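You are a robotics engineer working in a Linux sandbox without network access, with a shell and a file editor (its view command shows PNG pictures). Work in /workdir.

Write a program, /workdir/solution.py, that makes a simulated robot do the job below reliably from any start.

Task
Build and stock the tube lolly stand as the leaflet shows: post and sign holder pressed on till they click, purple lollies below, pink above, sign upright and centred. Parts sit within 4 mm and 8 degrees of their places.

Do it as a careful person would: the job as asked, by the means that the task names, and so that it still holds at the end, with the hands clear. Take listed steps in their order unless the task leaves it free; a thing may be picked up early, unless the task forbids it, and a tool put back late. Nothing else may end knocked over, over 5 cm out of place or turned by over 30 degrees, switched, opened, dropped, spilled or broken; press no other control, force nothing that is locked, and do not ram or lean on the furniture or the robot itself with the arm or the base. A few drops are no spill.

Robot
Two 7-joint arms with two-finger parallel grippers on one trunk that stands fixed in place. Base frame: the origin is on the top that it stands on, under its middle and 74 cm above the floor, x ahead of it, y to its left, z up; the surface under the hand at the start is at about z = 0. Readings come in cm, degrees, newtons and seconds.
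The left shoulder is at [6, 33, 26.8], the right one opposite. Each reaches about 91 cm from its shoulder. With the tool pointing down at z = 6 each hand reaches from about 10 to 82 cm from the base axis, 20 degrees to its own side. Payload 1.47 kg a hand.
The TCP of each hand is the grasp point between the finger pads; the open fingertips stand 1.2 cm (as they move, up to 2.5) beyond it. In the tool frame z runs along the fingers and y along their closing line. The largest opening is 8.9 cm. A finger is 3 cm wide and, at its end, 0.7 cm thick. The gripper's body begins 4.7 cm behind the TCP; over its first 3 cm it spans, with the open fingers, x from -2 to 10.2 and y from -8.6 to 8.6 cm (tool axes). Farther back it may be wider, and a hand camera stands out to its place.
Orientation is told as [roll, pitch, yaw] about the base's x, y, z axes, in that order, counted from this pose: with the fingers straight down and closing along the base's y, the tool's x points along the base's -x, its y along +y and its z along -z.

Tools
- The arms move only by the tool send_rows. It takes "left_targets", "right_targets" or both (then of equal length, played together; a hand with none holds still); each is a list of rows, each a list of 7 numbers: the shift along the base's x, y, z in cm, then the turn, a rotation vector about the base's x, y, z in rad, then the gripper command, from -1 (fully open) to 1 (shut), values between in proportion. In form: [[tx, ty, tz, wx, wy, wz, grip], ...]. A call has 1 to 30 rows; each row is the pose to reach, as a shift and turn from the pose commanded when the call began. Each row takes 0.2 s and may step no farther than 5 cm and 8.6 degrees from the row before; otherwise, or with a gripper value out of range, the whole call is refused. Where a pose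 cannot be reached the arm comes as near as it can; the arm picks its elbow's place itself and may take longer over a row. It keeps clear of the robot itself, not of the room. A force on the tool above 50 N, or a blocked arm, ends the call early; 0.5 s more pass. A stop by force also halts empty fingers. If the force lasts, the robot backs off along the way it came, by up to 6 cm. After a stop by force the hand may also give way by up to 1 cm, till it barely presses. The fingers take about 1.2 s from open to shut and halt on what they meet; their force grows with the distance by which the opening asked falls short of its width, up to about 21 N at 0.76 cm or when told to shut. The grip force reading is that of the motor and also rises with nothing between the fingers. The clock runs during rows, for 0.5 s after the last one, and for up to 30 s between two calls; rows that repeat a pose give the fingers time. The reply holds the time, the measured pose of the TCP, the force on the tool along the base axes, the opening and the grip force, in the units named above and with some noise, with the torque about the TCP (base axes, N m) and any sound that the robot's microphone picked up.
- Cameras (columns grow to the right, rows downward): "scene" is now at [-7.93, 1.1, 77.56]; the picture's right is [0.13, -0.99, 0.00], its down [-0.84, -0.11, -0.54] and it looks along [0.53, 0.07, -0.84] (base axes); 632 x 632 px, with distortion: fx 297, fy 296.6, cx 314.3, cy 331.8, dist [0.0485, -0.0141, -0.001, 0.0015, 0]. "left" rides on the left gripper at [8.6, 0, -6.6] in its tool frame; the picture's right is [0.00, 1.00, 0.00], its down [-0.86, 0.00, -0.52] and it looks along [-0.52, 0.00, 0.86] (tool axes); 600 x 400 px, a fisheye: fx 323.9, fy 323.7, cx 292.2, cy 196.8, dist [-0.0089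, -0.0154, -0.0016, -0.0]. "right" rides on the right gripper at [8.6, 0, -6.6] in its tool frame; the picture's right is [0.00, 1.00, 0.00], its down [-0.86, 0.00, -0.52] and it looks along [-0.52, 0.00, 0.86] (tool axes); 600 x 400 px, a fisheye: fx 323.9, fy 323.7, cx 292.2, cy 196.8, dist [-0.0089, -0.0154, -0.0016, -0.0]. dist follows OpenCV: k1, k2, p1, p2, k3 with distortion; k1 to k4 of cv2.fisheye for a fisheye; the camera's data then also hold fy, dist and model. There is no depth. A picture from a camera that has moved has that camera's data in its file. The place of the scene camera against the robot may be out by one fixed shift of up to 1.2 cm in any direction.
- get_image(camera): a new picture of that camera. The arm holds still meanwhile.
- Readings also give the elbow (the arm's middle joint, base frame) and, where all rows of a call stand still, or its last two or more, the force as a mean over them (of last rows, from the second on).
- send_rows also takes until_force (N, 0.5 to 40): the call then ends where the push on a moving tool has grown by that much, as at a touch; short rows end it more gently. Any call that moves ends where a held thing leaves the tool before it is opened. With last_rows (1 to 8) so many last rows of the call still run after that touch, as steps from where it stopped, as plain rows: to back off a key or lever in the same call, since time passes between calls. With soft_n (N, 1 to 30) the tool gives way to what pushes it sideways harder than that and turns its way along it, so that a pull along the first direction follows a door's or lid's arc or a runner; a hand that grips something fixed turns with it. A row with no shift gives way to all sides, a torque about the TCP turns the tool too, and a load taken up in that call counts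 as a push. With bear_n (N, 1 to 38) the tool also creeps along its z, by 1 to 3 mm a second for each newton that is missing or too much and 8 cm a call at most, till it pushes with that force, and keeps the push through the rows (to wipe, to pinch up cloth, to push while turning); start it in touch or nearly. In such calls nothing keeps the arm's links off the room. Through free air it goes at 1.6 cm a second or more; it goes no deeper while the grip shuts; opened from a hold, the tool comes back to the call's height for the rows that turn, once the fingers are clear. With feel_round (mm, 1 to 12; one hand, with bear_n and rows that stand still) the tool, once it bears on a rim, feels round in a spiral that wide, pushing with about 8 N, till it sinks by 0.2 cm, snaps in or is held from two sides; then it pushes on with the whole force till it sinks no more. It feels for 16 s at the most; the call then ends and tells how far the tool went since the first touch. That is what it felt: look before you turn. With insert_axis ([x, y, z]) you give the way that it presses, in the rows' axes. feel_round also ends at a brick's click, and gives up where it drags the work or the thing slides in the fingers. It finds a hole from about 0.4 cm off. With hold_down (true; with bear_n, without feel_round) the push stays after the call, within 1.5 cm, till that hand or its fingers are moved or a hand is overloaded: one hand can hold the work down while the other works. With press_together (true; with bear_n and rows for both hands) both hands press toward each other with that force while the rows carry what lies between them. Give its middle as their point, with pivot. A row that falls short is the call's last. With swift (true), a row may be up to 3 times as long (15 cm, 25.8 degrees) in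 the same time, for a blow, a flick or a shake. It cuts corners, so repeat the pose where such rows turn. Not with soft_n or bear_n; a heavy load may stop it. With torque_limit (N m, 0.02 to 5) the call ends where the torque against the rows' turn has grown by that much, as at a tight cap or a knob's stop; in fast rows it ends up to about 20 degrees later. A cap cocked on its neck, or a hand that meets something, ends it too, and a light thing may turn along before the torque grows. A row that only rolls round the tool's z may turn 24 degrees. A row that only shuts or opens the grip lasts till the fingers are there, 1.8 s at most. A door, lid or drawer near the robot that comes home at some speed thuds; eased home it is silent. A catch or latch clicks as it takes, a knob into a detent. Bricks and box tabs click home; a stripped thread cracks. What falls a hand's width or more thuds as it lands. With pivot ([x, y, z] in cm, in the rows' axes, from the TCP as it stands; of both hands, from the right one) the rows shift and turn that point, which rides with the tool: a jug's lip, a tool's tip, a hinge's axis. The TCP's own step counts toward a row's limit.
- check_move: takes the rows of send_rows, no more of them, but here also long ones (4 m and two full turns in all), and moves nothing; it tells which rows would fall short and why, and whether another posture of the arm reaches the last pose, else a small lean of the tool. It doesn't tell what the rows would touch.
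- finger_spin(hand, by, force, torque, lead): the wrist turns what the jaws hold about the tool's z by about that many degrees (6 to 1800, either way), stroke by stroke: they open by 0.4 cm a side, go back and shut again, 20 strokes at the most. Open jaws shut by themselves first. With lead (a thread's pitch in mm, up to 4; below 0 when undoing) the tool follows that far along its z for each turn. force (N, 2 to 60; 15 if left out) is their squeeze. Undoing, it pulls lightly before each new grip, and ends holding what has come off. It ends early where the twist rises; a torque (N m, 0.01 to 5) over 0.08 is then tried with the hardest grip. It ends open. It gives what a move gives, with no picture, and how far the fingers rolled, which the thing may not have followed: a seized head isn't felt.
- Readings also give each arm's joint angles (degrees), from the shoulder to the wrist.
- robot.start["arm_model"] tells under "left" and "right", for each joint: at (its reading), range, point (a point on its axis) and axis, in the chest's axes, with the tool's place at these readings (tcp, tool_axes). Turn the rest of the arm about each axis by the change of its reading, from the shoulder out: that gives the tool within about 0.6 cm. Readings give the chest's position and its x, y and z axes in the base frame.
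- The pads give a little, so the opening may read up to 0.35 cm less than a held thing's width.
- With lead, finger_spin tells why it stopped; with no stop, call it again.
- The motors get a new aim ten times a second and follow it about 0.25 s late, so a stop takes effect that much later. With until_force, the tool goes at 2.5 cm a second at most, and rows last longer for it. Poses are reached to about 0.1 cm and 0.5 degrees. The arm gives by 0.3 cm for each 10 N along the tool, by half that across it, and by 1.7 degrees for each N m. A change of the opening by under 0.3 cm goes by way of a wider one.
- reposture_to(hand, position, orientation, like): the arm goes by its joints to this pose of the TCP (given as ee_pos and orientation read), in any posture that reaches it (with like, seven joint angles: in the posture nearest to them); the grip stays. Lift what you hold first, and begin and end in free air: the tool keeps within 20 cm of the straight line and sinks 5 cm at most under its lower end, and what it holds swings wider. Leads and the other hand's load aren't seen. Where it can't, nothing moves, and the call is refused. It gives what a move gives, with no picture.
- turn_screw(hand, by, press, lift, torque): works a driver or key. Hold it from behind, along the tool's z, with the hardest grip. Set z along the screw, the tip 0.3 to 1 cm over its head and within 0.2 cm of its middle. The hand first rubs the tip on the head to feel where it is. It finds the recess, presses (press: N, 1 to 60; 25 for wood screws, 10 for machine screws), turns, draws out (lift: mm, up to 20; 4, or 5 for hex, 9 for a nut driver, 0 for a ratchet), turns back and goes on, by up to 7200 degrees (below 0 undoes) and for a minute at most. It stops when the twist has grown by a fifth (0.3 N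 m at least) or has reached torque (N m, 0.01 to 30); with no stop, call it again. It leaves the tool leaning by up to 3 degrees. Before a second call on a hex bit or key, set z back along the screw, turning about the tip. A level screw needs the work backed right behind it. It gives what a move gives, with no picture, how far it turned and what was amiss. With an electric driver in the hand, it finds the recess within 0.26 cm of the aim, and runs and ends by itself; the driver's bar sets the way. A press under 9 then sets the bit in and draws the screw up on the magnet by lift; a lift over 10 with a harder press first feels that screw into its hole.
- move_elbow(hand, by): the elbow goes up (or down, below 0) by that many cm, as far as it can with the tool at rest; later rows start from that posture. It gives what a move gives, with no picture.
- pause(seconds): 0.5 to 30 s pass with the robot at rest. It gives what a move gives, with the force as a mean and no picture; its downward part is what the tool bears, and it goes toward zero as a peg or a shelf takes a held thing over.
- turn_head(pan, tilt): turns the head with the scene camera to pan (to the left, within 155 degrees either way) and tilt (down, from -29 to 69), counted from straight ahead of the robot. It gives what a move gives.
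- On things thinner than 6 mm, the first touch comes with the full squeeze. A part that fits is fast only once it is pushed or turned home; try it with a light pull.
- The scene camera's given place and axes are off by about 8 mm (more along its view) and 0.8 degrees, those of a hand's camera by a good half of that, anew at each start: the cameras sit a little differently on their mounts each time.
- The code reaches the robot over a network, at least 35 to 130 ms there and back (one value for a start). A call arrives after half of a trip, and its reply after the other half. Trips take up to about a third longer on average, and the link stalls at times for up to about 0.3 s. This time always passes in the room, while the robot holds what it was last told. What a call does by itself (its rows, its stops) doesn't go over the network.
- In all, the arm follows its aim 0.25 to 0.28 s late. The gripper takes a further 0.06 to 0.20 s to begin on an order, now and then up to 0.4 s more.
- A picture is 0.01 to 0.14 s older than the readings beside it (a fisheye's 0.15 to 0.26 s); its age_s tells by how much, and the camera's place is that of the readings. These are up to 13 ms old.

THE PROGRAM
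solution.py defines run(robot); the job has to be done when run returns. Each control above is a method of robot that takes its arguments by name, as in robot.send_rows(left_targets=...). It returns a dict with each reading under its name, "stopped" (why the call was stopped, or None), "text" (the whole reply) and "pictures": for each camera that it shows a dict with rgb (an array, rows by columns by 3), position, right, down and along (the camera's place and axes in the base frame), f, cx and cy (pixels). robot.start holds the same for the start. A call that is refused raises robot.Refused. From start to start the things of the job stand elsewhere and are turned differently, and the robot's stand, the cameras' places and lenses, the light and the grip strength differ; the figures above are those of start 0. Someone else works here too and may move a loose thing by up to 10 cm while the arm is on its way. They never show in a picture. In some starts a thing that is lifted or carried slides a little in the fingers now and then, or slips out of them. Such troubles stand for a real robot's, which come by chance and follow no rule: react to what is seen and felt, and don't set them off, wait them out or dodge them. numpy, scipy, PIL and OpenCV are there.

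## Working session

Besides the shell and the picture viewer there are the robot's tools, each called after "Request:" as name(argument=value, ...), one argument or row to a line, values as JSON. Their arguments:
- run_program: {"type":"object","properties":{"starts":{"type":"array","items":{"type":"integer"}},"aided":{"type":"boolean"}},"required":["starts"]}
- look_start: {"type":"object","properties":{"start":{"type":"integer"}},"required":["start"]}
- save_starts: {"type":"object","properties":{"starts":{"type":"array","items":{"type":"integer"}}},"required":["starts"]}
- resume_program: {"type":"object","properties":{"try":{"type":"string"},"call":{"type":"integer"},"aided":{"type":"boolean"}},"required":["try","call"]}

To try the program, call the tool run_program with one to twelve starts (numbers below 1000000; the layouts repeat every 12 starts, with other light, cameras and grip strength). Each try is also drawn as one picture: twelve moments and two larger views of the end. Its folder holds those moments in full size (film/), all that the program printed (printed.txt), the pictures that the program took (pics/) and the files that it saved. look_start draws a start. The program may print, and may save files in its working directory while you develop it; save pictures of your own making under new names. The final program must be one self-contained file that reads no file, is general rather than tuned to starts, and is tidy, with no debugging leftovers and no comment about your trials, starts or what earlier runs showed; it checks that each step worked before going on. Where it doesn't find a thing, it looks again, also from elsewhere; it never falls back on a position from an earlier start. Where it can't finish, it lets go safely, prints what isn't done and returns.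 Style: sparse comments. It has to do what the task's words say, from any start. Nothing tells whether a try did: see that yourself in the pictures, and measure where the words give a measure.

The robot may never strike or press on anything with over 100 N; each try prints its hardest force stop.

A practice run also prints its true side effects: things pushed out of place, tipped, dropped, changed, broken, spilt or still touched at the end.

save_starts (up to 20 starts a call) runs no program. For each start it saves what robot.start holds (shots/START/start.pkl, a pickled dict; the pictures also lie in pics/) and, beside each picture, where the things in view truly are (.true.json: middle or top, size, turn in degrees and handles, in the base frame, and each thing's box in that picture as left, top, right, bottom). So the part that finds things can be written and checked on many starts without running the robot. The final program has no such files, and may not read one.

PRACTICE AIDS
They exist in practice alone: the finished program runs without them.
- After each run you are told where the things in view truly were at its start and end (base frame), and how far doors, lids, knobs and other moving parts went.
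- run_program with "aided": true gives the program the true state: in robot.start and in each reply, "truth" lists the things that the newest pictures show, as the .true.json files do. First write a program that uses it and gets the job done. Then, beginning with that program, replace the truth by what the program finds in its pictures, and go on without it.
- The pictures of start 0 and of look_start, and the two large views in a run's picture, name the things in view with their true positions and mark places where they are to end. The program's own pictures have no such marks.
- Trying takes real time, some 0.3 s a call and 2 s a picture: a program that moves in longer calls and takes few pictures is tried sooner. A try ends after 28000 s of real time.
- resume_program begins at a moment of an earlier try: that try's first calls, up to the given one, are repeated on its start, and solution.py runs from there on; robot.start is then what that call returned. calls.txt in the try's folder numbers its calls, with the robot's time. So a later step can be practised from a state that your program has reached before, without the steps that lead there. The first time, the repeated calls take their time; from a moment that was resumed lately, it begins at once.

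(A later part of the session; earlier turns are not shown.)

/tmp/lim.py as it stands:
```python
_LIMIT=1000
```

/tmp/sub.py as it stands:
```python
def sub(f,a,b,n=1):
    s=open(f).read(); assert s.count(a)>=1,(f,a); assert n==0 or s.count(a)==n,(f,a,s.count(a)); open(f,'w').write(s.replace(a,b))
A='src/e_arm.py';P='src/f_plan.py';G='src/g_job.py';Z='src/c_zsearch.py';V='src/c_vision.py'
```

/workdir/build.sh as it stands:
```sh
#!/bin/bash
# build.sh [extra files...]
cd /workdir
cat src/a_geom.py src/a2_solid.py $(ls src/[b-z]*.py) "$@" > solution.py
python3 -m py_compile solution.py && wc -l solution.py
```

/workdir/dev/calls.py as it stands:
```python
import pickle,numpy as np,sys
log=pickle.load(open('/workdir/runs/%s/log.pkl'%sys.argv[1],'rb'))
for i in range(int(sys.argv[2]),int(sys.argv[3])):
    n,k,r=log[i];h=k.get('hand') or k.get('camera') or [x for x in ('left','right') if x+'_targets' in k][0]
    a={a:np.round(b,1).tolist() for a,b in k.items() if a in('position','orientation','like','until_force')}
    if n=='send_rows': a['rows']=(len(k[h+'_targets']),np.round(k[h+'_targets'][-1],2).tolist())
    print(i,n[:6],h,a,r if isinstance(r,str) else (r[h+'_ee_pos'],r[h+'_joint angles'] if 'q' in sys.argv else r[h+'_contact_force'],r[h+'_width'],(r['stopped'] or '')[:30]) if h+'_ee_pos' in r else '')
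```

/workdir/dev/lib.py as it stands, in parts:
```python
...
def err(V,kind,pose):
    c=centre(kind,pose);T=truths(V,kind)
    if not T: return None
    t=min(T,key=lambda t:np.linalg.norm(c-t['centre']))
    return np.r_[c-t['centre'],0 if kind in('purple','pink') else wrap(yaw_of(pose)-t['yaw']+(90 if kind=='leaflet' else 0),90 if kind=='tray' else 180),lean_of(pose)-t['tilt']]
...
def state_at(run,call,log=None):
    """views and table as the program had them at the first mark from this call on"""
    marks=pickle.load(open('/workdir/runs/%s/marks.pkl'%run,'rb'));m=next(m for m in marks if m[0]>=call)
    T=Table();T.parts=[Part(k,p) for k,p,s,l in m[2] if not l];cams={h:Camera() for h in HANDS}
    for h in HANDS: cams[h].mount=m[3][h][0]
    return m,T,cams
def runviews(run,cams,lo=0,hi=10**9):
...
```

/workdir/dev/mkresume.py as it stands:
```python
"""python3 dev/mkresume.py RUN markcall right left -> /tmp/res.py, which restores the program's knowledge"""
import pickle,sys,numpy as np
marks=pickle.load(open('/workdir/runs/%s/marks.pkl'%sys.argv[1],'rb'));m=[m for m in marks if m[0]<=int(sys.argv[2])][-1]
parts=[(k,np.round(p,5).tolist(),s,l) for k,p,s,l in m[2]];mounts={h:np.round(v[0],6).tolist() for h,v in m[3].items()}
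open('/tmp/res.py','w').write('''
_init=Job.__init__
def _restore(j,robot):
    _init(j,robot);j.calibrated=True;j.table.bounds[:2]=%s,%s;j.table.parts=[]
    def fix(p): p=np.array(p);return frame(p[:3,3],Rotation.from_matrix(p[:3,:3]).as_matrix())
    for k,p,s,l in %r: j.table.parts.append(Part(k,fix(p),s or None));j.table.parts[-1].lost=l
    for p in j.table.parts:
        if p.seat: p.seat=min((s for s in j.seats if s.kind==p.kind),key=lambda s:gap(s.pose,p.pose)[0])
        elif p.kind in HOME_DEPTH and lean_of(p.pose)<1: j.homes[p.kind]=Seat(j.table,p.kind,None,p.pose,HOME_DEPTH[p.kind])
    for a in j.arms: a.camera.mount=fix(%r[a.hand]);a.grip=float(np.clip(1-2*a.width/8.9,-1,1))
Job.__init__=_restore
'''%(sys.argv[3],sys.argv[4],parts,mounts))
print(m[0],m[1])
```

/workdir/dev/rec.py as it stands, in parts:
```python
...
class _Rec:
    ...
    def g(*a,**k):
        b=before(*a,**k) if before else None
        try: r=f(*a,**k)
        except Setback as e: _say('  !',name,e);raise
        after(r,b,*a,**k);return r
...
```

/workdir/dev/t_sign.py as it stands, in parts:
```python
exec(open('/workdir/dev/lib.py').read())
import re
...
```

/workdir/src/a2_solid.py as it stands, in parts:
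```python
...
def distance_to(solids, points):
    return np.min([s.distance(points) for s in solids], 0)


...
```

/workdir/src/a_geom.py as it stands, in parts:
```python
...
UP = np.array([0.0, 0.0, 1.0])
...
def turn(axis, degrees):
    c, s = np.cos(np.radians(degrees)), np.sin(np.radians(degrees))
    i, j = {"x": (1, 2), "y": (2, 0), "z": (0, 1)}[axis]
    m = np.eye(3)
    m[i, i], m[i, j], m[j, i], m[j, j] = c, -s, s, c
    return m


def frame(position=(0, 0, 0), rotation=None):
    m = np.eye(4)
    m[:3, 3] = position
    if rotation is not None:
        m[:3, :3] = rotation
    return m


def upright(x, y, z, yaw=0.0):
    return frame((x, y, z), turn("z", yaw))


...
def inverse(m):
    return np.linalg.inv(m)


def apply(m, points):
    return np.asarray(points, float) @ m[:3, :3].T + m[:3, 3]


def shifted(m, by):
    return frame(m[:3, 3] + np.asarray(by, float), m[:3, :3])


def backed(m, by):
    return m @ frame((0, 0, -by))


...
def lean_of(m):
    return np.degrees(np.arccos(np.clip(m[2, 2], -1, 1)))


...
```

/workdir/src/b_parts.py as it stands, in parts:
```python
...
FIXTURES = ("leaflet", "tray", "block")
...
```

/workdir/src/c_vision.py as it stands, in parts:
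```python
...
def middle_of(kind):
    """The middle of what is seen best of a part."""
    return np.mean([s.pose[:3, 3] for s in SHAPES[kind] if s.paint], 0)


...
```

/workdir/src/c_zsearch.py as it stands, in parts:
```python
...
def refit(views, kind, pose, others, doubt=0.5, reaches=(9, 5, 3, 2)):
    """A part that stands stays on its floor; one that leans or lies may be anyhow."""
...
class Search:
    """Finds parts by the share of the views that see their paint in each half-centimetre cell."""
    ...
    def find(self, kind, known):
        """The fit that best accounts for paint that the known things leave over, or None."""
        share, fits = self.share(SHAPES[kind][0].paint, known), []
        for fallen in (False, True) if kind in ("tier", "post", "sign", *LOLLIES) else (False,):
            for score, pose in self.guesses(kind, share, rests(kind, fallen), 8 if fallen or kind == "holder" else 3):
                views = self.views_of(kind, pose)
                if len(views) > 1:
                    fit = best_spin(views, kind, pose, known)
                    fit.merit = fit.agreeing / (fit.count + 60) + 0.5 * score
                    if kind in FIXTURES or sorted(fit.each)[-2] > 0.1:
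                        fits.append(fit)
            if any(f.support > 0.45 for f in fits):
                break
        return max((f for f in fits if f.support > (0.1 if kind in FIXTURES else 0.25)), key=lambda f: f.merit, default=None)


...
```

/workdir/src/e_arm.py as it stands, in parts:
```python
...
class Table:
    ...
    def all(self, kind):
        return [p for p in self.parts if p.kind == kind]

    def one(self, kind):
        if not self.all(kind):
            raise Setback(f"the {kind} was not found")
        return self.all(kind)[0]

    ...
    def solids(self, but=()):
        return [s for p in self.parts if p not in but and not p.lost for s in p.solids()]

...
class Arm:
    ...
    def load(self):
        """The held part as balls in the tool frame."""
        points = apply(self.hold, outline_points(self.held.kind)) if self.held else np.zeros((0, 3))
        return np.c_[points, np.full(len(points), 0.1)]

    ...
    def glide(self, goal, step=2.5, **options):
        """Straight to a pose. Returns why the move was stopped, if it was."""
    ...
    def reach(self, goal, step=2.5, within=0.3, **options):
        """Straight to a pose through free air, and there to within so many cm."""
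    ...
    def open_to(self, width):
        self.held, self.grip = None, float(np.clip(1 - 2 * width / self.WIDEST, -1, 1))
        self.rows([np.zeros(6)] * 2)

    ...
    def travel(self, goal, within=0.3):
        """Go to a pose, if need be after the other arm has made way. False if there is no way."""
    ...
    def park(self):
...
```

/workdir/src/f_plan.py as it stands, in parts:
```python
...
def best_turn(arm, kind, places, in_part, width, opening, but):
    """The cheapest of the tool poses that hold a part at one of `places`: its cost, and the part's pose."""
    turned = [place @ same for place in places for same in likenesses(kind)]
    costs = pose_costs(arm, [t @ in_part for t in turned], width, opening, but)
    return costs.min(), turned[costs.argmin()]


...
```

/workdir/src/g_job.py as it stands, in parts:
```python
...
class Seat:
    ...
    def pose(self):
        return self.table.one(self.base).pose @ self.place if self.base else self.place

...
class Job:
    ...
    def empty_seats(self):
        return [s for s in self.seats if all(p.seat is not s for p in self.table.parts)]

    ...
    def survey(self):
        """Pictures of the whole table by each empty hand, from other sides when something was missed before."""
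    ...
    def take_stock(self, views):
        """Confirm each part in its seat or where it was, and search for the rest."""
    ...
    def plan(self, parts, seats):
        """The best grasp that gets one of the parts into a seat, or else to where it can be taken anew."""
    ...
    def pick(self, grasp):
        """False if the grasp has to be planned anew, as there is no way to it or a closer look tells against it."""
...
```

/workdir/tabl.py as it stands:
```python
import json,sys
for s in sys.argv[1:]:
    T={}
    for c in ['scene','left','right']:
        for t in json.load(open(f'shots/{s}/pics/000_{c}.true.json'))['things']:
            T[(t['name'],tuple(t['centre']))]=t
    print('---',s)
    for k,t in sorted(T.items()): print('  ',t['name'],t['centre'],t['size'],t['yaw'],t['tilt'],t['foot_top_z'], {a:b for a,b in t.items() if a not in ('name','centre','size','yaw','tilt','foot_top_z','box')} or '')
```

Request:
run_program(
  starts=[56,57,58,59,49,53,55,48,50,51],
  aided=true,
)

```text
start 56: the program ran to its end; ended at 914 s after 403 calls; force stops 0; side effects: none; picture: runs/030_start56/film.png
truly, at the start (base frame, cm): weighted stand foot middle [39.3, -5.7, 1.9], turned -86.0 degrees; upper tier middle [13.4, 19.2, 1.2], turned -12.0 degrees; stand sign middle [11.6, -14.1, 5.1], turned -86.0 degrees; purple tube lolly middle [42.3, 7.1, 4.0], turned 139.0 degrees; purple tube lolly middle [51.9, 38.3, 4.0], turned 41.0 degrees; purple tube lolly middle [44.1, 14.4, 4.0], turned 100.0 degrees; purple tube lolly middle [37.1, 7.5, 4.0], turned -16.0 degrees; pink tube lolly middle [24.9, -11.7, 4.0], turned -74.0 degrees; pink tube lolly middle [32.8, -22.7, 4.0], turned -56.0 degrees; pink tube lolly middle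 [37.1, -51.0, 4.0], turned -114.0 degrees; pink tube lolly middle [21.8, -38.3, 4.0], turned -151.0 degrees; stand post middle [20.1, 6.1, 8.2], turned -129.0 degrees; sign holder middle [22.5, -17.7, 3.9], turned -73.0 degrees; strawberry lolly tray middle [33.0, -35.0, 1.1], turned -90.0 degrees; leaflet middle [61.4, -8.1, 13.3], turned -91.0 degrees; parts block middle [17.9, 3.3, 1.3], turned -129.0 degrees
truly, at the end (base frame, cm): weighted stand foot middle [39.3, -5.7, 1.9], turned -86.0 degrees; upper tier middle [39.3, -5.7, 13.8], turned 94.0 degrees; stand sign middle [39.4, -5.6, 25.8], turned -86.0 degrees; purple tube lolly middle [39.7, -12.2, 5.8], turned 128.0 degrees; purple tube lolly middle [32.8, -6.1, 5.8], turned -60.0 degrees; purple tube lolly middle [38.8, 0.9, 5.8], turned 88.0 degrees; purple tube lolly middle [45.9, -5.3, 5.8], turned -28.0 degrees; pink tube lolly middle [42.0, -2.6, 17.0], turned -116.0 degrees; pink tube lolly middle [36.6, -8.8, 17.0], turned -36.0 degrees; pink tube lolly middle [42.4, -8.4, 17.0], turned -126.0 degrees; pink tube lolly middle [36.2, -3.0, 17.0], turned 18.0 degrees; stand post middle [39.3, -5.7, 9.4], turned -86.0 degrees; sign holder middle [39.3, -5.7, 19.0], turned -86.0 degrees; strawberry lolly tray middle [33.0, -35.0, 1.1], turned -90.0 degrees; grape lolly tray middle [33.0, 29.0, 1.1], turned -90.0 degrees; leaflet middle [61.4, -8.1, 13.3], turned -91.0 degrees
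The stand is built and stocked.
calls 404, real 1091 s, cpu 154 s

start 57: the program ran to its end; ended at 1460 s after 615 calls; force stops 0; side effects: none; picture: runs/030_start57/film.png
truly, at the start (base frame, cm): weighted stand foot middle [33.6, 3.1, 1.9], turned -90.0 degrees; upper tier middle [15.6, 17.6, 1.2], turned -59.0 degrees; stand sign middle [16.0, -13.9, 5.1], turned -76.0 degrees; purple tube lolly middle [28.2, 44.9, 4.0], turned 146.0 degrees; purple tube lolly middle [16.4, 36.4, 4.0], turned -135.0 degrees; purple tube lolly middle [8.1, 43.8, 4.0], turned 160.0 degrees; purple tube lolly middle [27.0, 22.1, 4.0], turned -43.0 degrees; pink tube lolly middle [20.1, -4.1, 4.0], turned -31.0 degrees; pink tube lolly middle [24.1, -17.3, 4.0], turned 42.0 degrees; pink tube lolly middle [4.7, -15.8, 4.0], turned -3.0 degrees; pink tube lolly middle [29.2, -33.9, 4.4], turned 150.0 degrees; stand post middle [13.0, 4.2, 8.2], turned -90.0 degrees; sign holder middle [29.4, -15.7, 3.9], turned 163.0 degrees; leaflet middle [55.6, -1.6, 13.3], turned -89.0 degrees; grape lolly tray middle [28.0, 34.0, 1.1], turned -90.0 degrees; sign rest middle [16.0, -13.9, 1.0], turned -76.0 degrees
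truly, at the end (base frame, cm): weighted stand foot middle [33.6, 3.1, 1.9], turned -90.0 degrees; upper tier middle [33.7, 3.1, 13.8], turned -90.0 degrees; stand sign middle [33.7, 3.0, 25.8], turned -90.0 degrees; purple tube lolly middle [33.7, 9.6, 5.8], turned 26.0 degrees; purple tube lolly middle [40.3, 3.0, 5.8], turned 135.0 degrees; purple tube lolly middle [33.6, -3.6, 5.8], turned 87.0 degrees; purple tube lolly middle [27.1, 3.0, 5.8], turned -71.0 degrees; pink tube lolly middle [36.6, 6.0, 17.0], turned -39.0 degrees; pink tube lolly middle [36.6, 0.2, 17.0], turned -18.0 degrees; pink tube lolly middle [30.8, 0.1, 17.0], turned -175.0 degrees; pink tube lolly middle [30.8, 6.0, 17.0], turned -41.0 degrees; stand post middle [33.6, 3.1, 9.4], turned -90.0 degrees; sign holder middle [33.7, 3.0, 19.0], turned -90.0 degrees; strawberry lolly tray middle [34.5, -34.0, 1.1], turned -120.0 degrees; grape lolly tray middle [27.9, 34.4, 1.1], turned -88.0 degrees
Setback: the pink slipped out of the fingers.
Setback: no way was found to grasp the pink part.
Setback: no way was found to grasp the pink part.
Setback: the pink slipped out of the fingers.
The stand is built and stocked.
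calls 616, real 1756 s, cpu 441 s

start 58: the program ran to its end; ended at 886 s after 410 calls; force stops 0; side effects: none; picture: runs/030_start58/film.png
truly, at the start (base frame, cm): weighted stand foot middle [40.5, 1.0, 1.9], turned 0.0 degrees; upper tier middle [36.4, 20.7, 1.2], turned -93.0 degrees; stand sign middle [21.9, -12.3, 5.1], turned -84.0 degrees; purple tube lolly middle [20.3, 27.3, 4.0], turned 2.0 degrees; purple tube lolly middle [25.9, 23.5, 4.0], turned -78.0 degrees; purple tube lolly middle [45.8, 37.4, 4.0], turned 176.0 degrees; purple tube lolly middle [22.8, 49.9, 4.0], turned 73.0 degrees; pink tube lolly middle [31.1, -17.7, 4.0], turned 175.0 degrees; pink tube lolly middle [44.0, -13.2, 4.0], turned 102.0 degrees; pink tube lolly middle [27.7, -6.3, 4.0], turned -20.0 degrees; pink tube lolly middle [44.5, -31.1, 4.0], turned -41.0 degrees; stand post middle [22.6, 9.7, 8.2], turned -109.0 degrees; sign holder middle [13.7, 18.4, 3.9], turned -149.0 degrees; leaflet middle [61.4, 5.7, 13.3], turned -90.0 degrees; grape lolly tray middle [33.0, 39.0, 1.1], turned -90.0 degrees; parts block middle [21.5, 6.4, 1.3], turned -109.0 degrees
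truly, at the end (base frame, cm): weighted stand foot middle [40.5, 1.0, 1.9], turned 0.0 degrees; upper tier middle [40.5, 1.0, 13.8], turned -180.0 degrees; stand sign middle [40.6, 1.0, 25.8], turned 0.0 degrees; purple tube lolly middle [40.6, -5.6, 5.8], turned -28.0 degrees; purple tube lolly middle [47.1, 1.0, 5.8], turned -123.0 degrees; purple tube lolly middle [33.9, 1.0, 5.8], turned 132.0 degrees; purple tube lolly middle [40.5, 7.7, 5.8], turned -1.0 degrees; pink tube lolly middle [43.4, 4.0, 17.0], turned -155.0 degrees; pink tube lolly middle [43.5, -1.9, 17.0], turned 72.0 degrees; pink tube lolly middle [37.6, 3.8, 17.0], turned 99.0 degrees; pink tube lolly middle [37.7, -1.9, 17.0], turned 18.0 degrees; stand post middle [40.5, 1.0, 9.4], turned 0.0 degrees; sign holder middle [40.5, 1.0, 19.0], turned -180.0 degrees; grape lolly tray middle [33.0, 39.0, 1.1], turned -90.0 degrees; strawberry lolly tray middle [33.9, -25.5, 1.1], turned -86.0 degrees
The stand is built and stocked.
calls 411, real 1084 s, cpu 161 s

start 59: the program ran to its end; ended at 1090 s after 497 calls; force stops 0; side effects: none; picture: runs/030_start59/film.png
truly, at the start (base frame, cm): weighted stand foot middle [35.3, 7.7, 1.9], turned -81.0 degrees; upper tier middle [14.6, 21.5, 1.2], turned 3.0 degrees; stand sign middle [23.2, -9.7, 5.1], turned -93.0 degrees; purple tube lolly middle [21.5, 40.1, 4.0], turned -33.0 degrees; purple tube lolly middle [34.6, 49.5, 4.0], turned -44.0 degrees; purple tube lolly middle [44.2, 20.9, 4.0], turned -128.0 degrees; purple tube lolly middle [33.1, 27.9, 4.0], turned -94.0 degrees; pink tube lolly middle [41.4, -16.4, 4.0], turned 129.0 degrees; pink tube lolly middle [41.4, -31.5, 4.4], turned -46.0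 degrees; pink tube lolly middle [14.6, -19.5, 4.0], turned -55.0 degrees; pink tube lolly middle [29.7, -10.7, 4.0], turned 81.0 degrees; stand post middle [16.2, 9.1, 8.2], turned -84.0 degrees; sign holder middle [13.2, -10.4, 3.9], turned 172.0 degrees; leaflet middle [59.7, -1.0, 13.3], turned -94.0 degrees; sign rest middle [23.2, -9.7, 1.0], turned -93.0 degrees; grape lolly tray middle [33.0, 39.0, 1.1], turned -90.0 degrees
truly, at the end (base frame, cm): weighted stand foot middle [35.3, 7.7, 1.9], turned -81.0 degrees; upper tier middle [35.3, 7.7, 13.8], turned -80.0 degrees; stand sign middle [35.2, 7.7, 25.8], turned 99.0 degrees; purple tube lolly middle [36.4, 1.1, 5.8], turned -99.0 degrees; purple tube lolly middle [28.8, 6.7, 5.8], turned 174.0 degrees; purple tube lolly middle [41.9, 8.7, 5.8], turned -134.0 degrees; purple tube lolly middle [34.3, 14.2, 5.8], turned -130.0 degrees; pink tube lolly middle [33.0, 4.3, 17.0], turned 138.0 degrees; pink tube lolly middle [31.9, 10.1, 17.0], turned 114.0 degrees; pink tube lolly middle [37.7, 11.0, 17.0], turned -16.0 degrees; pink tube lolly middle [38.7, 5.3, 17.0], turned 60.0 degrees; stand post middle [35.3, 7.7, 9.4], turned -81.0 degrees; sign holder middle [35.3, 7.7, 19.0], turned 100.0 degrees; strawberry lolly tray middle [36.4, -27.9, 1.1], turned -98.0 degrees; grape lolly tray middle [33.0, 39.0, 1.1], turned -90.0 degrees
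Setback: the holder slipped out of the fingers.
The stand is built and stocked.
calls 498, real 1495 s, cpu 299 s

start 49: the program ran to its end; ended at 997 s after 422 calls; force stops 0; side effects: none; picture: runs/030_start49/film.png
truly, at the start (base frame, cm): weighted stand foot middle [35.8, 6.4, 1.9], turned -90.0 degrees; upper tier middle [34.1, 23.3, 1.2], turned -98.0 degrees; stand sign middle [29.3, -8.8, 5.1], turned -123.0 degrees; purple tube lolly middle [19.4, 18.9, 4.0], turned 9.0 degrees; purple tube lolly middle [38.9, 50.4, 4.0], turned 110.0 degrees; purple tube lolly middle [13.8, 43.5, 4.0], turned 22.0 degrees; purple tube lolly middle [6.8, 12.1, 4.0], turned 19.0 degrees; pink tube lolly middle [48.2, -19.1, 4.0], turned -57.0 degrees; pink tube lolly middle [35.5, -33.9, 4.4], turned 132.0 degrees; pink tube lolly middle [29.3, -22.8, 4.4], turned -167.0 degrees; pink tube lolly middle [26.5, -16.5, 4.0], turned -11.0 degrees; stand post middle [20.3, 10.2, 8.2], turned -83.0 degrees; sign holder middle [23.6, -4.0, 0.8], turned 176.0 degrees; leaflet middle [57.8, 14.1, 13.3], turned -91.0 degrees; sign rest middle [29.3, -8.9, 1.0], turned -123.0 degrees; grape lolly tray middle [33.0, 39.0, 1.1], turned -90.0 degrees
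truly, at the end (base frame, cm): weighted stand foot middle [35.8, 6.4, 1.9], turned -90.0 degrees; upper tier middle [35.8, 6.4, 13.8], turned 90.0 degrees; stand sign middle [35.9, 6.5, 25.8], turned -90.0 degrees; purple tube lolly middle [35.8, -0.1, 5.8], turned -6.0 degrees; purple tube lolly middle [35.9, 13.0, 5.8], turned 19.0 degrees; purple tube lolly middle [42.4, 6.4, 5.8], turned -98.0 degrees; purple tube lolly middle [29.2, 6.5, 5.8], turned 34.0 degrees; pink tube lolly middle [32.8, 3.6, 17.0], turned -42.0 degrees; pink tube lolly middle [38.7, 3.5, 17.0], turned 99.0 degrees; pink tube lolly middle [32.9, 9.3, 17.0], turned 27.0 degrees; pink tube lolly middle [38.7, 9.3, 17.0], turned 108.0 degrees; stand post middle [35.8, 6.4, 9.4], turned -91.0 degrees; sign holder middle [35.8, 6.4, 19.0], turned -90.0 degrees; leaflet middle [57.8, 14.1, 13.3], turned -91.0 degrees; strawberry lolly tray middle [33.6, -29.0, 1.1], turned -102.0 degrees; grape lolly tray middle [33.0, 39.0, 1.1], turned -90.0 degrees
The stand is built and stocked.
calls 423, real 1394 s, cpu 284 s

start 53: the program ran to its end; ended at 884 s after 404 calls; force stops 0; side effects: none; picture: runs/030_start53/film.png
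truly, at the start (base frame, cm): weighted stand foot middle [37.4, 5.3, 1.9], turned -82.0 degrees; upper tier middle [25.0, 24.3, 1.2], turned -92.0 degrees; stand sign middle [21.2, -15.0, 5.1], turned -91.0 degrees; purple tube lolly middle [46.1, 28.6, 4.0], turned 133.0 degrees; purple tube lolly middle [42.2, 22.3, 4.0], turned -62.0 degrees; purple tube lolly middle [34.3, 21.3, 4.0], turned 108.0 degrees; pink tube lolly middle [40.1, -9.1, 4.0], turned -176.0 degrees; pink tube lolly middle [34.5, -7.7, 4.0], turned 3.0 degrees; pink tube lolly middle [23.3, -3.9, 4.0], turned 44.0 degrees; pink tube lolly middle [25.3, -35.9, 4.0], turned -159.0 degrees; stand post middle [17.8, 10.2, 8.2], turned -77.0 degrees; sign holder middle [10.4, -5.2, 3.9], turned -163.0 degrees; leaflet middle [59.7, 9.2, 13.3], turned -91.0 degrees; grape lolly tray middle [33.0, 39.0, 1.1], turned -90.0 degrees; strawberry lolly tray middle [33.0, -25.0, 1.1], turned -90.0 degrees; sign rest middle [21.2, -15.0, 1.0], turned -91.0 degrees
truly, at the end (base frame, cm): weighted stand foot middle [37.4, 5.3, 1.9], turned -82.0 degrees; upper tier middle [37.5, 5.3, 13.8], turned -81.0 degrees; stand sign middle [37.5, 5.4, 25.8], turned -82.0 degrees; purple tube lolly middle [31.0, 4.4, 5.8], turned 37.0 degrees; purple tube lolly middle [38.4, -1.2, 5.8], turned -87.0 degrees; purple tube lolly middle [44.0, 6.2, 5.8], turned -83.0 degrees; purple tube lolly middle [36.6, 11.8, 5.8], turned 86.0 degrees; pink tube lolly middle [40.8, 2.9, 17.0], turned -169.0 degrees; pink tube lolly middle [39.9, 8.6, 17.0], turned 177.0 degrees; pink tube lolly middle [35.1, 2.0, 17.0], turned -9.0 degrees; pink tube lolly middle [34.1, 7.8, 17.0], turned 14.0 degrees; stand post middle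 [37.4, 5.3, 9.4], turned -82.0 degrees; sign holder middle [37.5, 5.3, 19.0], turned 98.0 degrees; grape lolly tray middle [33.0, 39.0, 1.1], turned -90.0 degrees; strawberry lolly tray middle [33.0, -25.0, 1.1], turned -90.0 degrees; leaflet middle [59.7, 9.2, 13.3], turned -91.0 degrees
The stand is built and stocked.
calls 405, real 1094 s, cpu 162 s

start 55: the program ran to its end; ended at 821 s after 385 calls; force stops 0; side effects: none; picture: runs/030_start55/film.png
truly, at the start (base frame, cm): weighted stand foot middle [39.5, 4.4, 1.9], turned -3.0 degrees; upper tier middle [38.0, 22.4, 1.2], turned 177.0 degrees; stand sign middle [13.3, 2.7, 5.1], turned -98.0 degrees; purple tube lolly middle [39.2, 38.0, 4.4], turned 35.0 degrees; purple tube lolly middle [51.6, 37.8, 4.0], turned 59.0 degrees; purple tube lolly middle [9.9, 25.6, 4.0], turned -162.0 degrees; purple tube lolly middle [32.0, 54.0, 4.0], turned -80.0 degrees; pink tube lolly middle [20.8, -11.9, 4.0], turned 109.0 degrees; pink tube lolly middle [27.2, 1.0, 4.0], turned 80.0 degrees; pink tube lolly middle [14.9, -13.5, 4.0], turned -56.0 degrees; pink tube lolly middle [27.4, -12.5, 4.0], turned -94.0 degrees; stand post middle [16.8, 20.1, 8.2], turned -60.0 degrees; sign holder middle [24.3, 8.5, 1.7], turned -58.0 degrees; grape lolly tray middle [35.8, 39.4, 1.1], turned -91.0 degrees; leaflet middle [61.0, 4.2, 13.3], turned -90.0 degrees; strawberry lolly tray middle [33.0, -25.0, 1.1], turned -90.0 degrees
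truly, at the end (base frame, cm): weighted stand foot middle [39.5, 4.4, 1.9], turned -3.0 degrees; upper tier middle [39.5, 4.4, 13.8], turned 176.0 degrees; stand sign middle [39.4, 4.4, 25.8], turned -3.0 degrees; purple tube lolly middle [32.9, 4.7, 5.8], turned 62.0 degrees; purple tube lolly middle [39.1, -2.1, 5.8], turned -34.0 degrees; purple tube lolly middle [46.1, 4.2, 5.8], turned -29.0 degrees; purple tube lolly middle [39.8, 11.0, 5.8], turned -150.0 degrees; pink tube lolly middle [36.4, 1.8, 17.0], turned -31.0 degrees; pink tube lolly middle [36.8, 7.5, 17.0], turned 149.0 degrees; pink tube lolly middle [42.6, 7.0, 17.0], turned -104.0 degrees; pink tube lolly middle [42.1, 1.3, 17.0], turned -158.0 degrees; stand post middle [39.5, 4.4, 9.4], turned -3.0 degrees; sign holder middle [39.5, 4.4, 19.0], turned -4.0 degrees; grape lolly tray middle [35.8, 39.4, 1.1], turned -91.0 degrees; strawberry lolly tray middle [33.0, -25.0, 1.1], turned -90.0 degrees
The stand is built and stocked.
calls 386, real 1051 s, cpu 154 s

start 48: the program ran to its end; ended at 1135 s after 507 calls; force stops 0; side effects: none; picture: runs/030_start48/film.png
truly, at the start (base frame, cm): weighted stand foot middle [36.8, -4.1, 1.9], turned 82.0 degrees; upper tier middle [35.0, 17.2, 1.2], turned 46.0 degrees; stand sign middle [20.5, -8.8, 5.1], turned -68.0 degrees; purple tube lolly middle [30.7, 51.3, 4.0], turned -66.0 degrees; purple tube lolly middle [48.6, 39.6, 4.0], turned -71.0 degrees; purple tube lolly middle [22.3, 19.3, 4.0], turned 115.0 degrees; purple tube lolly middle [46.8, 28.1, 4.0], turned 18.0 degrees; pink tube lolly middle [14.6, -18.0, 4.0], turned 124.0 degrees; pink tube lolly middle [31.0, -16.5, 4.0], turned 3.0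 degrees; pink tube lolly middle [20.2, -16.9, 4.0], turned 93.0 degrees; pink tube lolly middle [37.7, -36.1, 4.0], turned -101.0 degrees; stand post middle [19.4, 11.4, 8.2], turned -108.0 degrees; sign holder middle [3.4, 17.2, 3.9], turned -92.0 degrees; leaflet middle [59.6, 10.8, 13.3], turned -90.0 degrees; grape lolly tray middle [33.0, 39.0, 1.1], turned -90.0 degrees; sign rest middle [20.5, -8.8, 1.0], turned -68.0 degrees
truly, at the end (base frame, cm): weighted stand foot middle [36.8, -4.2, 1.9], turned 82.0 degrees; upper tier middle [36.8, -4.2, 13.8], turned -97.0 degrees; stand sign middle [36.7, -4.1, 25.8], turned -98.0 degrees; purple tube lolly middle [30.2, -3.3, 5.8], turned -150.0 degrees; purple tube lolly middle [37.7, 2.4, 5.8], turned -124.0 degrees; purple tube lolly middle [43.4, -5.1, 5.8], turned 17.0 degrees; purple tube lolly middle [35.9, -10.7, 5.8], turned -98.0 degrees; pink tube lolly middle [34.4, -0.9, 17.0], turned 73.0 degrees; pink tube lolly middle [39.3, -7.4, 17.0], turned 25.0 degrees; pink tube lolly middle [33.5, -6.7, 17.0], turned -125.0 degrees; pink tube lolly middle [40.1, -1.6, 17.0], turned -78.0 degrees; stand post middle [36.8, -4.2, 9.4], turned -98.0 degrees; sign holder middle [36.8, -4.2, 19.0], turned -98.0 degrees; grape lolly tray middle [33.0, 39.0, 1.1], turned -90.0 degrees; strawberry lolly tray middle [33.0, -25.0, 1.1], turned -90.0 degrees; leaflet middle [59.6, 10.8, 13.3], turned -90.0 degrees
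Setback: the purple slipped out of the fingers.
The stand is built and stocked.
calls 508, real 1511 s, cpu 311 s

start 50: the program ran to its end; ended at 1119 s after 469 calls; force stops 0; side effects: none; picture: runs/030_start50/film.png
truly, at the start (base frame, cm): weighted stand foot middle [35.1, 10.8, 1.9], turned -93.0 degrees; upper tier middle [24.6, 28.4, 1.2], turned -79.0 degrees; stand sign middle [22.2, -6.0, 5.1], turned -91.0 degrees; purple tube lolly middle [39.0, 24.0, 4.0], turned -86.0 degrees; purple tube lolly middle [12.8, 24.4, 4.0], turned -122.0 degrees; purple tube lolly middle [52.7, 31.3, 4.0], turned 41.0 degrees; purple tube lolly middle [44.7, 54.0, 4.0], turned 117.0 degrees; pink tube lolly middle [39.2, -9.5, 4.0], turned -131.0 degrees; pink tube lolly middle [23.5, -16.8, 4.0], turned -7.0 degrees; stand post middle [18.5, 15.8, 8.2], turned -94.0 degrees; sign holder middle [31.0, -3.1, 3.9], turned 98.0 degrees; leaflet middle [56.4, 4.4, 13.3], turned -90.0 degrees; grape lolly tray middle [33.0, 44.0, 1.1], turned -90.0 degrees; strawberry lolly tray middle [36.6, -17.4, 1.1], turned -104.0 degrees; sign rest middle [22.2, -6.0, 1.0], turned -91.0 degrees; parts block middle [18.3, 12.4, 1.3], turned -94.0 degrees
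truly, at the end (base frame, cm): weighted stand foot middle [35.1, 10.8, 1.9], turned -93.0 degrees; upper tier middle [35.1, 10.8, 13.8], turned 86.0 degrees; stand sign middle [35.1, 10.8, 25.8], turned -93.0 degrees; purple tube lolly middle [28.5, 11.1, 5.8], turned -109.0 degrees; purple tube lolly middle [34.9, 4.2, 5.8], turned -155.0 degrees; purple tube lolly middle [41.7, 10.4, 5.8], turned -81.0 degrees; purple tube lolly middle [35.5, 17.3, 5.8], turned 54.0 degrees; pink tube lolly middle [32.4, 13.8, 17.0], turned -77.0 degrees; pink tube lolly middle [37.9, 7.6, 17.0], turned -11.0 degrees; pink tube lolly middle [32.0, 8.1, 17.0], turned -133.0 degrees; pink tube lolly middle [38.2, 13.5, 17.0], turned 91.0 degrees; stand post middle [35.1, 10.8, 9.4], turned -93.0 degrees; sign holder middle [35.1, 10.8, 19.0], turned 87.0 degrees; grape lolly tray middle [33.0, 44.0, 1.1], turned -90.0 degrees; strawberry lolly tray middle [36.6, -17.4, 1.1], turned -104.0 degrees
The stand is built and stocked.
calls 470, real 1295 s, cpu 205 s

start 51: the program ran to its end; ended at 1108 s after 476 calls; force stops 0; side effects: none; picture: runs/030_start51/film.png
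truly, at the start (base frame, cm): weighted stand foot middle [36.8, 5.2, 1.9], turned -97.0 degrees; upper tier middle [17.5, 23.2, 1.2], turned 96.0 degrees; stand sign middle [16.3, -14.7, 5.1], turned -63.0 degrees; purple tube lolly middle [54.4, 40.1, 4.0], turned -158.0 degrees; purple tube lolly middle [15.2, 13.3, 4.0], turned 74.0 degrees; purple tube lolly middle [31.8, 32.2, 4.4], turned -62.0 degrees; purple tube lolly middle [33.9, 19.6, 4.0], turned 64.0 degrees; pink tube lolly middle [50.0, -23.4, 4.0], turned 96.0 degrees; pink tube lolly middle [45.5, -28.9, 4.0], turned -65.0 degrees; pink tube lolly middle [37.4, -10.2, 4.0], turned 164.0 degrees; pink tube lolly middle [33.7, -16.1, 4.0], turned -132.0 degrees; stand post middle [21.8, 6.5, 8.2], turned -91.0 degrees; sign holder middle [14.3, -4.8, 3.9], turned 36.0 degrees; grape lolly tray middle [37.3, 30.8, 1.1], turned -89.0 degrees; leaflet middle [59.2, 3.5, 13.3], turned -94.0 degrees; parts block middle [21.8, 3.0, 1.3], turned -91.0 degrees
truly, at the end (base frame, cm): weighted stand foot middle [36.8, 5.2, 1.9], turned -97.0 degrees; upper tier middle [36.8, 5.2, 13.8], turned -97.0 degrees; stand sign middle [36.8, 5.1, 25.8], turned -97.0 degrees; purple tube lolly middle [36.0, -1.4, 5.8], turned 91.0 degrees; purple tube lolly middle [30.3, 6.0, 5.8], turned 27.0 degrees; purple tube lolly middle [43.4, 4.3, 5.8], turned -99.0 degrees; purple tube lolly middle [37.6, 11.7, 5.8], turned 117.0 degrees; pink tube lolly middle [40.0, 7.7, 17.0], turned -151.0 degrees; pink tube lolly middle [33.6, 2.6, 17.0], turned -72.0 degrees; pink tube lolly middle [34.3, 8.4, 17.0], turned 160.0 degrees; pink tube lolly middle [39.4, 1.9, 17.0], turned 146.0 degrees; stand post middle [36.8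, 5.2, 9.4], turned -97.0 degrees; sign holder middle [36.8, 5.2, 19.0], turned 83.0 degrees; grape lolly tray middle [37.2, 30.8, 1.1], turned -89.0 degrees; strawberry lolly tray middle [33.0, -30.0, 1.1], turned -90.0 degrees
Setback: the fingers met something on their way to the tier part.
The stand is built and stocked.
calls 477, real 1214 s, cpu 176 s
```

```bash
cd /workdir; python3 tabl.py 9 | grep -i tray; grep -v -E " base | hold |push True|placed True|picked True" runs/030_start57/dev.txt | cut -c1-170; echo; grep -B4 -A8 "! seize" runs/030_start51/dev.txt | cut -c1-170
```

```text
   grape lolly tray [28.0, 34.0, 1.1] [13.5, 14.0, 2.2] -90.0 0 [0.0, 2.2] 
   strawberry lolly tray [34.5, -34.0, 1.1] [13.5, 14.0, 2.2] -120.0 0 [0.0, 2.2] 
  56 STOCK 10 views; edges [-57.   61.5  66. ] [array([-0.07,  0.25, -0.2 ,  0.31,  0.42, -0.11]), array([-0.08, -0.04,  0.19, -0.37,  0.14,  0.08])]
  56       missing [] empty 12
  56 PICK purple left [28.27 44.95  0.  ] lean 0 cost 0.7 pitch 0
  62    hover err[0.11 0.08 0.   0.   0.  ] sup [0.78] n 91
  78 PICK purple left [27.02 22.06  0.  ] lean 0 cost 0.9 pitch 0
  87    hover err[ 0.03 -0.05  0.    0.    0.  ] sup [0.88] n 91
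 102 PICK purple left [16.41 36.37  0.  ] lean 0 cost 3.8 pitch 30
 110    hover err[0.15 0.05 0.   0.   0.  ] sup [0.93] n 87
 128 PICK purple left [ 8.17 43.75  0.  ] lean 0 cost 6.7 pitch 30
 140    hover err[0.17 0.02 0.   0.   0.  ] sup [0.95] n 87
 157 PICK post left [13.03  4.16  0.8 ] lean 0 cost 0.1 pitch 0
 169    hover err[ 0.02 -0.02 -0.05  1.26  0.  ] sup [0.49 0.49 0.52] n 400
 182   [send_rows ['the left tool went since the first touch: [-0.06, 0.07, -1.46]', 'heard: snap', '(left hand): it sank and bears again, or is held from two sides']]
 187 PICK tier left [15.67 17.61  0.  ] lean 0 cost 2.0 pitch 15
 196    hover err[ 0.03  0.01  0.   -0.02  0.  ] sup [0.77] n 546
 211 PICK holder right [ 29.44 -15.73   0.  ] lean 0 cost 1.1 pitch 0
 226    hover err[ 0.08 -0.02  0.    0.33  0.  ] sup [0.48 0.58 0.58] n 327
 241   [send_rows ['heard: snap']]
 244 PICK pink left [20.12 -4.07  0.  ] lean 0 cost 1.9 pitch 0
 255    hover err[ 0.01 -0.05  0.    0.    0.  ] sup [0.87] n 91
 259   [send_rows ['heard: thud']]
 260   [reposture_to ['stopped (left hand): the held thing left the tool']]
 261   ! place the pink slipped out of the fingers
 298 STOCK 13 views; edges [-57.   61.5  66. ] 
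 298       missing [] empty 5
 298 PICK pink right [ 24.19 -17.22   0.  ] lean 0 cost 2.2 pitch 15
 304    hover err[0.14 0.12 0.   0.   0.  ] sup [0.88] n 89
 321 PICK pink left [  4.88 -15.74   0.  ] lean 0 cost 4.2 pitch 15
 333    hover err[0.1  0.06 0.   0.   0.  ] sup [0.83] n 67
 388 STOCK 13 views; edges [-57.   61.5  66. ] 
 388       missing [] empty 3
 424 STOCK 13 views; edges [-57.   61.5  66. ] 
 424       pink  [20.83 -1.42  1.54] lean 93 err[ 0.05 -0.11  0.21  0.    3.4 ]
 424       missing [] empty 3
 424 PICK pink right [ 29.25 -33.86   0.4 ] lean 0 cost 2.7 pitch 15
 430    hover err[ 0.1   0.04 -0.    0.    0.  ] sup [0.89] n 89
 445 PICK pink right [20.83 -1.42  1.54] lean 93 cost 7.1 pitch 90
 456    picked False w 3.71
 456 PICK pink left [20.78 -1.38  1.06] lean 89 cost 9.2 pitch 45
 468    hover err[-0.03 -0.07 -0.18  0.   -3.33] sup [0.67 0.89] n 111
 473   [reposture_to ['heard: thud', 'stopped (left hand): the held thing left the tool']]
 474   ! place the pink slipped out of the fingers
 512 STOCK 13 views; edges [-57.   61.5  66. ] 
 512       pink  [50.89 38.56  1.48] lean 93 err[0.03 0.08 0.17 0.   2.93]
 512       missing [] empty 2
 512 PICK pink left [50.89 38.56  1.48] lean 93 cost 9.5 pitch 60
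 524    hover err[0.04 0.01 0.16 0.   2.35] sup [0.82 0.91] n 112
 540 PICK sign left [ 16.02 -13.91   0.6 ] lean 0 cost 1.4 pitch 0
 557    hover err[ 0.03  0.03  0.   -0.35  0.  ] sup [0.42 0.25 0.  ] n 330
 574    signfit err[-0.08  0.06 -0.03 -0.86  1.14] [-0.02  0.06  4.42] 1.1 [0.8]
 574       slot err[-0.02  0.1  -0.03 -0.27  0.  ]
 615 STOCK 13 views; edges [-57.   61.5  66. ] 
 615       missing [] empty 0
```

```bash
cd /workdir; awk '$1>=333 && $1<=445' runs/030_start57/dev.txt | cut -c1-150;  grep -B4 -A8 "!" runs/030_start51/dev.txt | cut -c1-170; python3 - <<'E'
import pickle,numpy as np
np.set_printoptions(precision=2,suppress=True)
for m in pickle.load(open('/workdir/runs/030_start57/marks.pkl','rb')):
    if m[0]>=298 and m[0]<=424 and m[1] in('stock','placed'): print(m[0],m[1],[(p[1][:3,3],p[2],p[3]) for p in m[2] if p[0]=='pink'],[(p[0],p[1][:3,3]) for p in m[2] if p[0] in('tray','block')])
E
```

```text
 333    hover err[0.1  0.06 0.   0.   0.  ] sup [0.83] n 67
 336    picked True w 2.15
 343    base foot err[ 0.08 -0.02  0.   -0.27  0.  ] sup [0.93 0.46] n285 moved 0.00 0.0
 343    base tier err[ 0.08 -0.02 -0.   -0.27  0.  ] sup [0.51 0.55] n557 moved 0.00 0.0
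 343    hold  err[-0.05  0.05 -0.01  0.    0.42] sup [0.73 0.69] n132 tip moved [ 0.09 -0.03  0.08] swing 0.4
 346    push True off [ 0.03 -0.07 -0.12] F [0.2 0.2 2.3]
 350    placed True seat err[ 0.07 -0.04  0.    0.   -1.  ] sup [0.82 0.73] n149
 388 STOCK 13 views; edges [-57.   61.5  66. ] 
 388       missing [] empty 3
 424 STOCK 13 views; edges [-57.   61.5  66. ] 
 424       pink  [20.83 -1.42  1.54] lean 93 err[ 0.05 -0.11  0.21  0.    3.4 ]
 424       missing [] empty 3
 424 PICK pink right [ 29.25 -33.86   0.4 ] lean 0 cost 2.7 pitch 15
 430    hover err[ 0.1   0.04 -0.    0.    0.  ] sup [0.89] n 89
 433    picked True w 2.15
 439    base foot err[ 0.08 -0.02  0.   -0.27  0.  ] sup [0.47 0.33] n498 moved 0.00 0.0
 439    base tier err[-0.02 -0.02 -0.   -0.27 -1.  ] sup [0.36 0.36] n727 moved 0.00 0.0
 439    hold  err[ 0.1  -0.04 -0.03  0.    1.29] sup [0.86 0.75] n132 tip moved [-0.23  0.07  0.01] swing -1.3
 441    push True off [ 0.17  0.09 -0.  ] F [ 0.5 -0.9  2.8]
 445    placed True seat err[0.07 0.03 0.   0.   0.  ] sup [0.83 0.8 ] n179
 445 PICK pink right [20.83 -1.42  1.54] lean 93 cost 7.1 pitch 90
 188   [send_rows ['heard: snap']]
 189    push True off [0.07 0.04 0.1 ] F [-5.   6.4 12.3]
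 192    placed True seat err[-0.12 -0.03 -3.75  0.07  0.  ] sup [0.52 0.27] n191
 192 PICK tier left [17.4 23.2  0. ] lean 0 cost 3.9 pitch 30
 205   ! pick the fingers met something on their way to the tier part
 242 STOCK 13 views; edges [-58.   61.5  66. ] 
 242       tray  [37.27 30.54  0.  ] lean 0 err[ 0.07 -0.26  0.    0.18  0.  ]
 242       missing [] empty 7
 242 PICK tier right [17.44 23.19  0.  ] lean 0 cost 6.5 pitch 0
 252    hover err[-0.1  -0.02  0.    0.48  0.  ] sup [0.78] n 522
 255    picked True w 2.0
 262    base foot err[-0.02 -0.03  0.    0.07  0.  ] sup [0.54 0.43] n481 moved 0.00 0.0
 262    hold  err[-0.11 -0.04  0.08 -0.14  0.42] sup [0.49 0.49] n917 tip moved [ 0.09 -0.05 -0.06] swing 0.3
298 stock [(array([ 29.25, -33.86,   0.4 ]), False, False), (array([ 24.19, -17.22,   0.  ]), False, False), (array([  4.88, -15.74,   0.  ]), False, False), (array([ 29.28, -33.85,   0.4 ]), False, False)] [('tray', array([ 34.56, -33.87,   0.  ])), ('tray', array([27.99, 33.85,  0.  ])), ('block', array([13.17,  0.59,  0.  ]))]
321 placed [(array([ 29.25, -33.86,   0.4 ]), False, False), (array([36.57,  0.17, 13.  ]), True, False), (array([  4.88, -15.74,   0.  ]), False, False), (array([ 29.28, -33.85,   0.4 ]), False, False)] [('tray', array([ 34.56, -33.87,   0.  ])), ('tray', array([27.99, 33.85,  0.  ])), ('block', array([13.17,  0.59,  0.  ]))]
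350 placed [(array([ 29.25, -33.86,   0.4 ]), False, False), (array([36.57,  0.17, 13.  ]), True, False), (array([30.77,  0.06, 13.  ]), True, False), (array([ 29.28, -33.85,   0.4 ]), False, False)] [('tray', array([ 34.56, -33.87,   0.  ])), ('tray', array([27.99, 33.85,  0.  ])), ('block', array([13.17,  0.59,  0.  ]))]
388 stock [(array([30.77,  0.06, 13.  ]), True, False), (array([36.57,  0.17, 13.  ]), True, False), (array([ 29.25, -33.86,   0.4 ]), False, False), (array([ 29.27, -33.81,   0.4 ]), False, False)] [('tray', array([ 34.56, -33.87,   0.  ])), ('tray', array([27.99, 33.85,  0.  ])), ('block', array([13.17,  0.59,  0.  ]))]
424 stock [(array([30.77,  0.06, 13.  ]), True, False), (array([36.57,  0.17, 13.  ]), True, False), (array([ 29.25, -33.86,   0.4 ]), False, False), (array([20.83, -1.42,  1.54]), False, False)] [('tray', array([ 34.56, -33.87,   0.  ])), ('tray', array([27.99, 33.85,  0.  ])), ('block', array([13.17,  0.59,  0.  ]))]
```

```bash
cd /workdir; cat > /tmp/e.py <<'E'
exec(open('/tmp/sub.py').read())
sub(Z,"""                    if kind in FIXTURES or sorted(fit.each)[-2] > 0.1:
""","""                    vacant = distance_to(known, apply(fit.pose, [middle_of(kind)]))[0] > -0.3
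                    if kind in FIXTURES or vacant and sorted(fit.each)[-2] > 0.1:
""")
E
python3 /tmp/e.py; grep -n -A6 "def distance_to" src/a2_solid.py; python3 dev/calls.py 030_start51 196 206 | cut -c1-220; python3 dev/calls.py 030_start51 203 204 q | cut -c1-220; cat > /tmp/h.py <<'E'
exec(open('/workdir/dev/lib.py').read())
run='030_start51';m,T,cams=state_at(run,192);V=runviews(run,cams,193,205)
H=T.one('tier');others=T.solids([H]);print(len(V),err(V,'tier',H.pose))
near, far = (refit(V, 'tier', H.pose, others, 0.5, reaches) for reaches in ((5, 3, 2), (16, 8, 4, 2)))
for f in near,far: print(f.support,err(V,'tier',f.pose))
run='030_start57';m,T,cams=state_at(run,298);V=runviews(run,cams,262,298)
T.parts.remove(T.all('pink')[-1]);f=Search(V,(-10,-57),(70,61.5)).find('pink',T.solids());print(f.pose[:3,3],lean_of(f.pose),f.support)
E
python3 /tmp/h.py
```

```text
93:def distance_to(solids, points):
94-    return np.min([s.distance(points) for s in solids], 0)
95-
96-
97-def in_line(solids, eye, rays):
98-    """The solids that the rays come near."""
99-    if not solids or not len(rays):
196 send_r left {'rows': (2, [0.0, 0.0, 0.0, 0.0, 0.0, 0.0, 0.4])} ([41.01, 33.0, 39.93], [0.2, 0.8, -1.0], 2.61, '')
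197 repost left {'position': [17.9, 18.6, 14.0], 'orientation': [-0.0, -30.0, 96.3], 'like': [63.0, -25.4, 0.0, 156.3, -10.4, 77.7, -15.9]} ([17.9, 18.53, 13.87], [-0.6, -1.1, -0.8], 2.61, '')
198 send_r left {'until_force': 8, 'rows': (2, [0.01, 0.05, -3.92, -0.0, -0.0, 0.0, 0.4])} ([17.99, 18.69, 9.91], [-0.1, 0.4, -0.9], 2.61, '')
199 get_im left {} 
200 check_ left {} 
201 send_r left {'rows': (2, [-0.21, 1.37, -2.56, -0.0, -0.0, -0.0, 0.4])} ([17.61, 20.08, 7.5], [0.3, 0.2, -0.6], 2.61, '')
202 send_r left {'rows': (1, [0.17, -0.02, -0.15, 0.0, -0.0, -0.0, 0.4])} ([17.81, 19.97, 7.31], [0.0, -0.5, 0.9], 2.61, '')
203 send_r left {'until_force': 4, 'rows': (9, [-0.24, 2.07, -3.42, 0.0, 0.0, -0.0, 0.4])} ([17.66, 21.54, 4.57], [0.1, -0.7, 0.5], 2.61, 'stopped in row 9 (left hand): ')
204 send_r left {'rows': (2, [0.0, 0.0, 0.0, 0.0, 0.0, 0.0, 0.4])} ([17.68, 21.52, 4.58], [0.1, 0.2, -0.8], 2.61, '')
205 send_r left {'rows': (3, [0.27, -2.95, 5.37, 0.0, 0.0, 0.01, 0.4])} ([17.94, 18.65, 9.84], [-0.9, -1.3, 0.6], 2.61, '')
203 send_r left {'until_force': 4, 'rows': (9, [-0.24, 2.07, -3.42, 0.0, 0.0, -0.0, 0.4])} ([17.66, 21.54, 4.57], [58.3, -14.6, 0.9, 167.1, -14.5, 55.8, -13.8], 2.61, 'stopped in row 9 (left hand): ')
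1 [-0.1 -0.   0.   0.3  0. ]
0.7484464598216781 [-0.06 -0.01  0.    0.24  0.  ]
0.7470250292702598 [-0.06 -0.01  0.    0.23  0.  ]
[20.79 -1.41  1.07] 88.8394673156848 0.8368927685000619
```

```bash
cd /workdir; grep "PICK sign" runs/030_start53/dev.txt; head -1 runs/030_start53/dev.txt | cut -c1-60; c=$(grep "PICK sign" runs/030_start53/dev.txt | awk '{print $1}'); python3 dev/mkresume.py 030_start53 $c -52 66; cat > /tmp/exp.py <<'E'

def _w(j):
    j.take_stock(j.survey())
    s=j.table.one('sign');g=j.plan([s],j.empty_seats());j.pick(g);a=g.arm
    spot=upright(38,-12,0.3,70)@frame(rotation=turn('x',25))
    cost,pose=best_turn(a,'sign',[spot],inverse(a.hold),0.3,1.5,[s]);print(cost)
    a.travel(shifted(pose@inverse(a.hold),3*UP));a.reach(pose@inverse(a.hold),0.5)
    a.open_to(3);a.glide(backed(a.tool,8));a.park()
    j.take_stock(j.survey())
Job.work=_w
E
./build.sh dev/rec.py /tmp/lim.py /tmp/res.py /tmp/exp.py; echo $c
```

```text
 339 PICK sign left [ 21.21 -15.08   0.6 ] lean 0 cost 1.7 pitch 0
  55 STOCK 10 views; edges [-51.5  66.   66. ] [array([-0.35
339 placed
1932 solution.py
339
```

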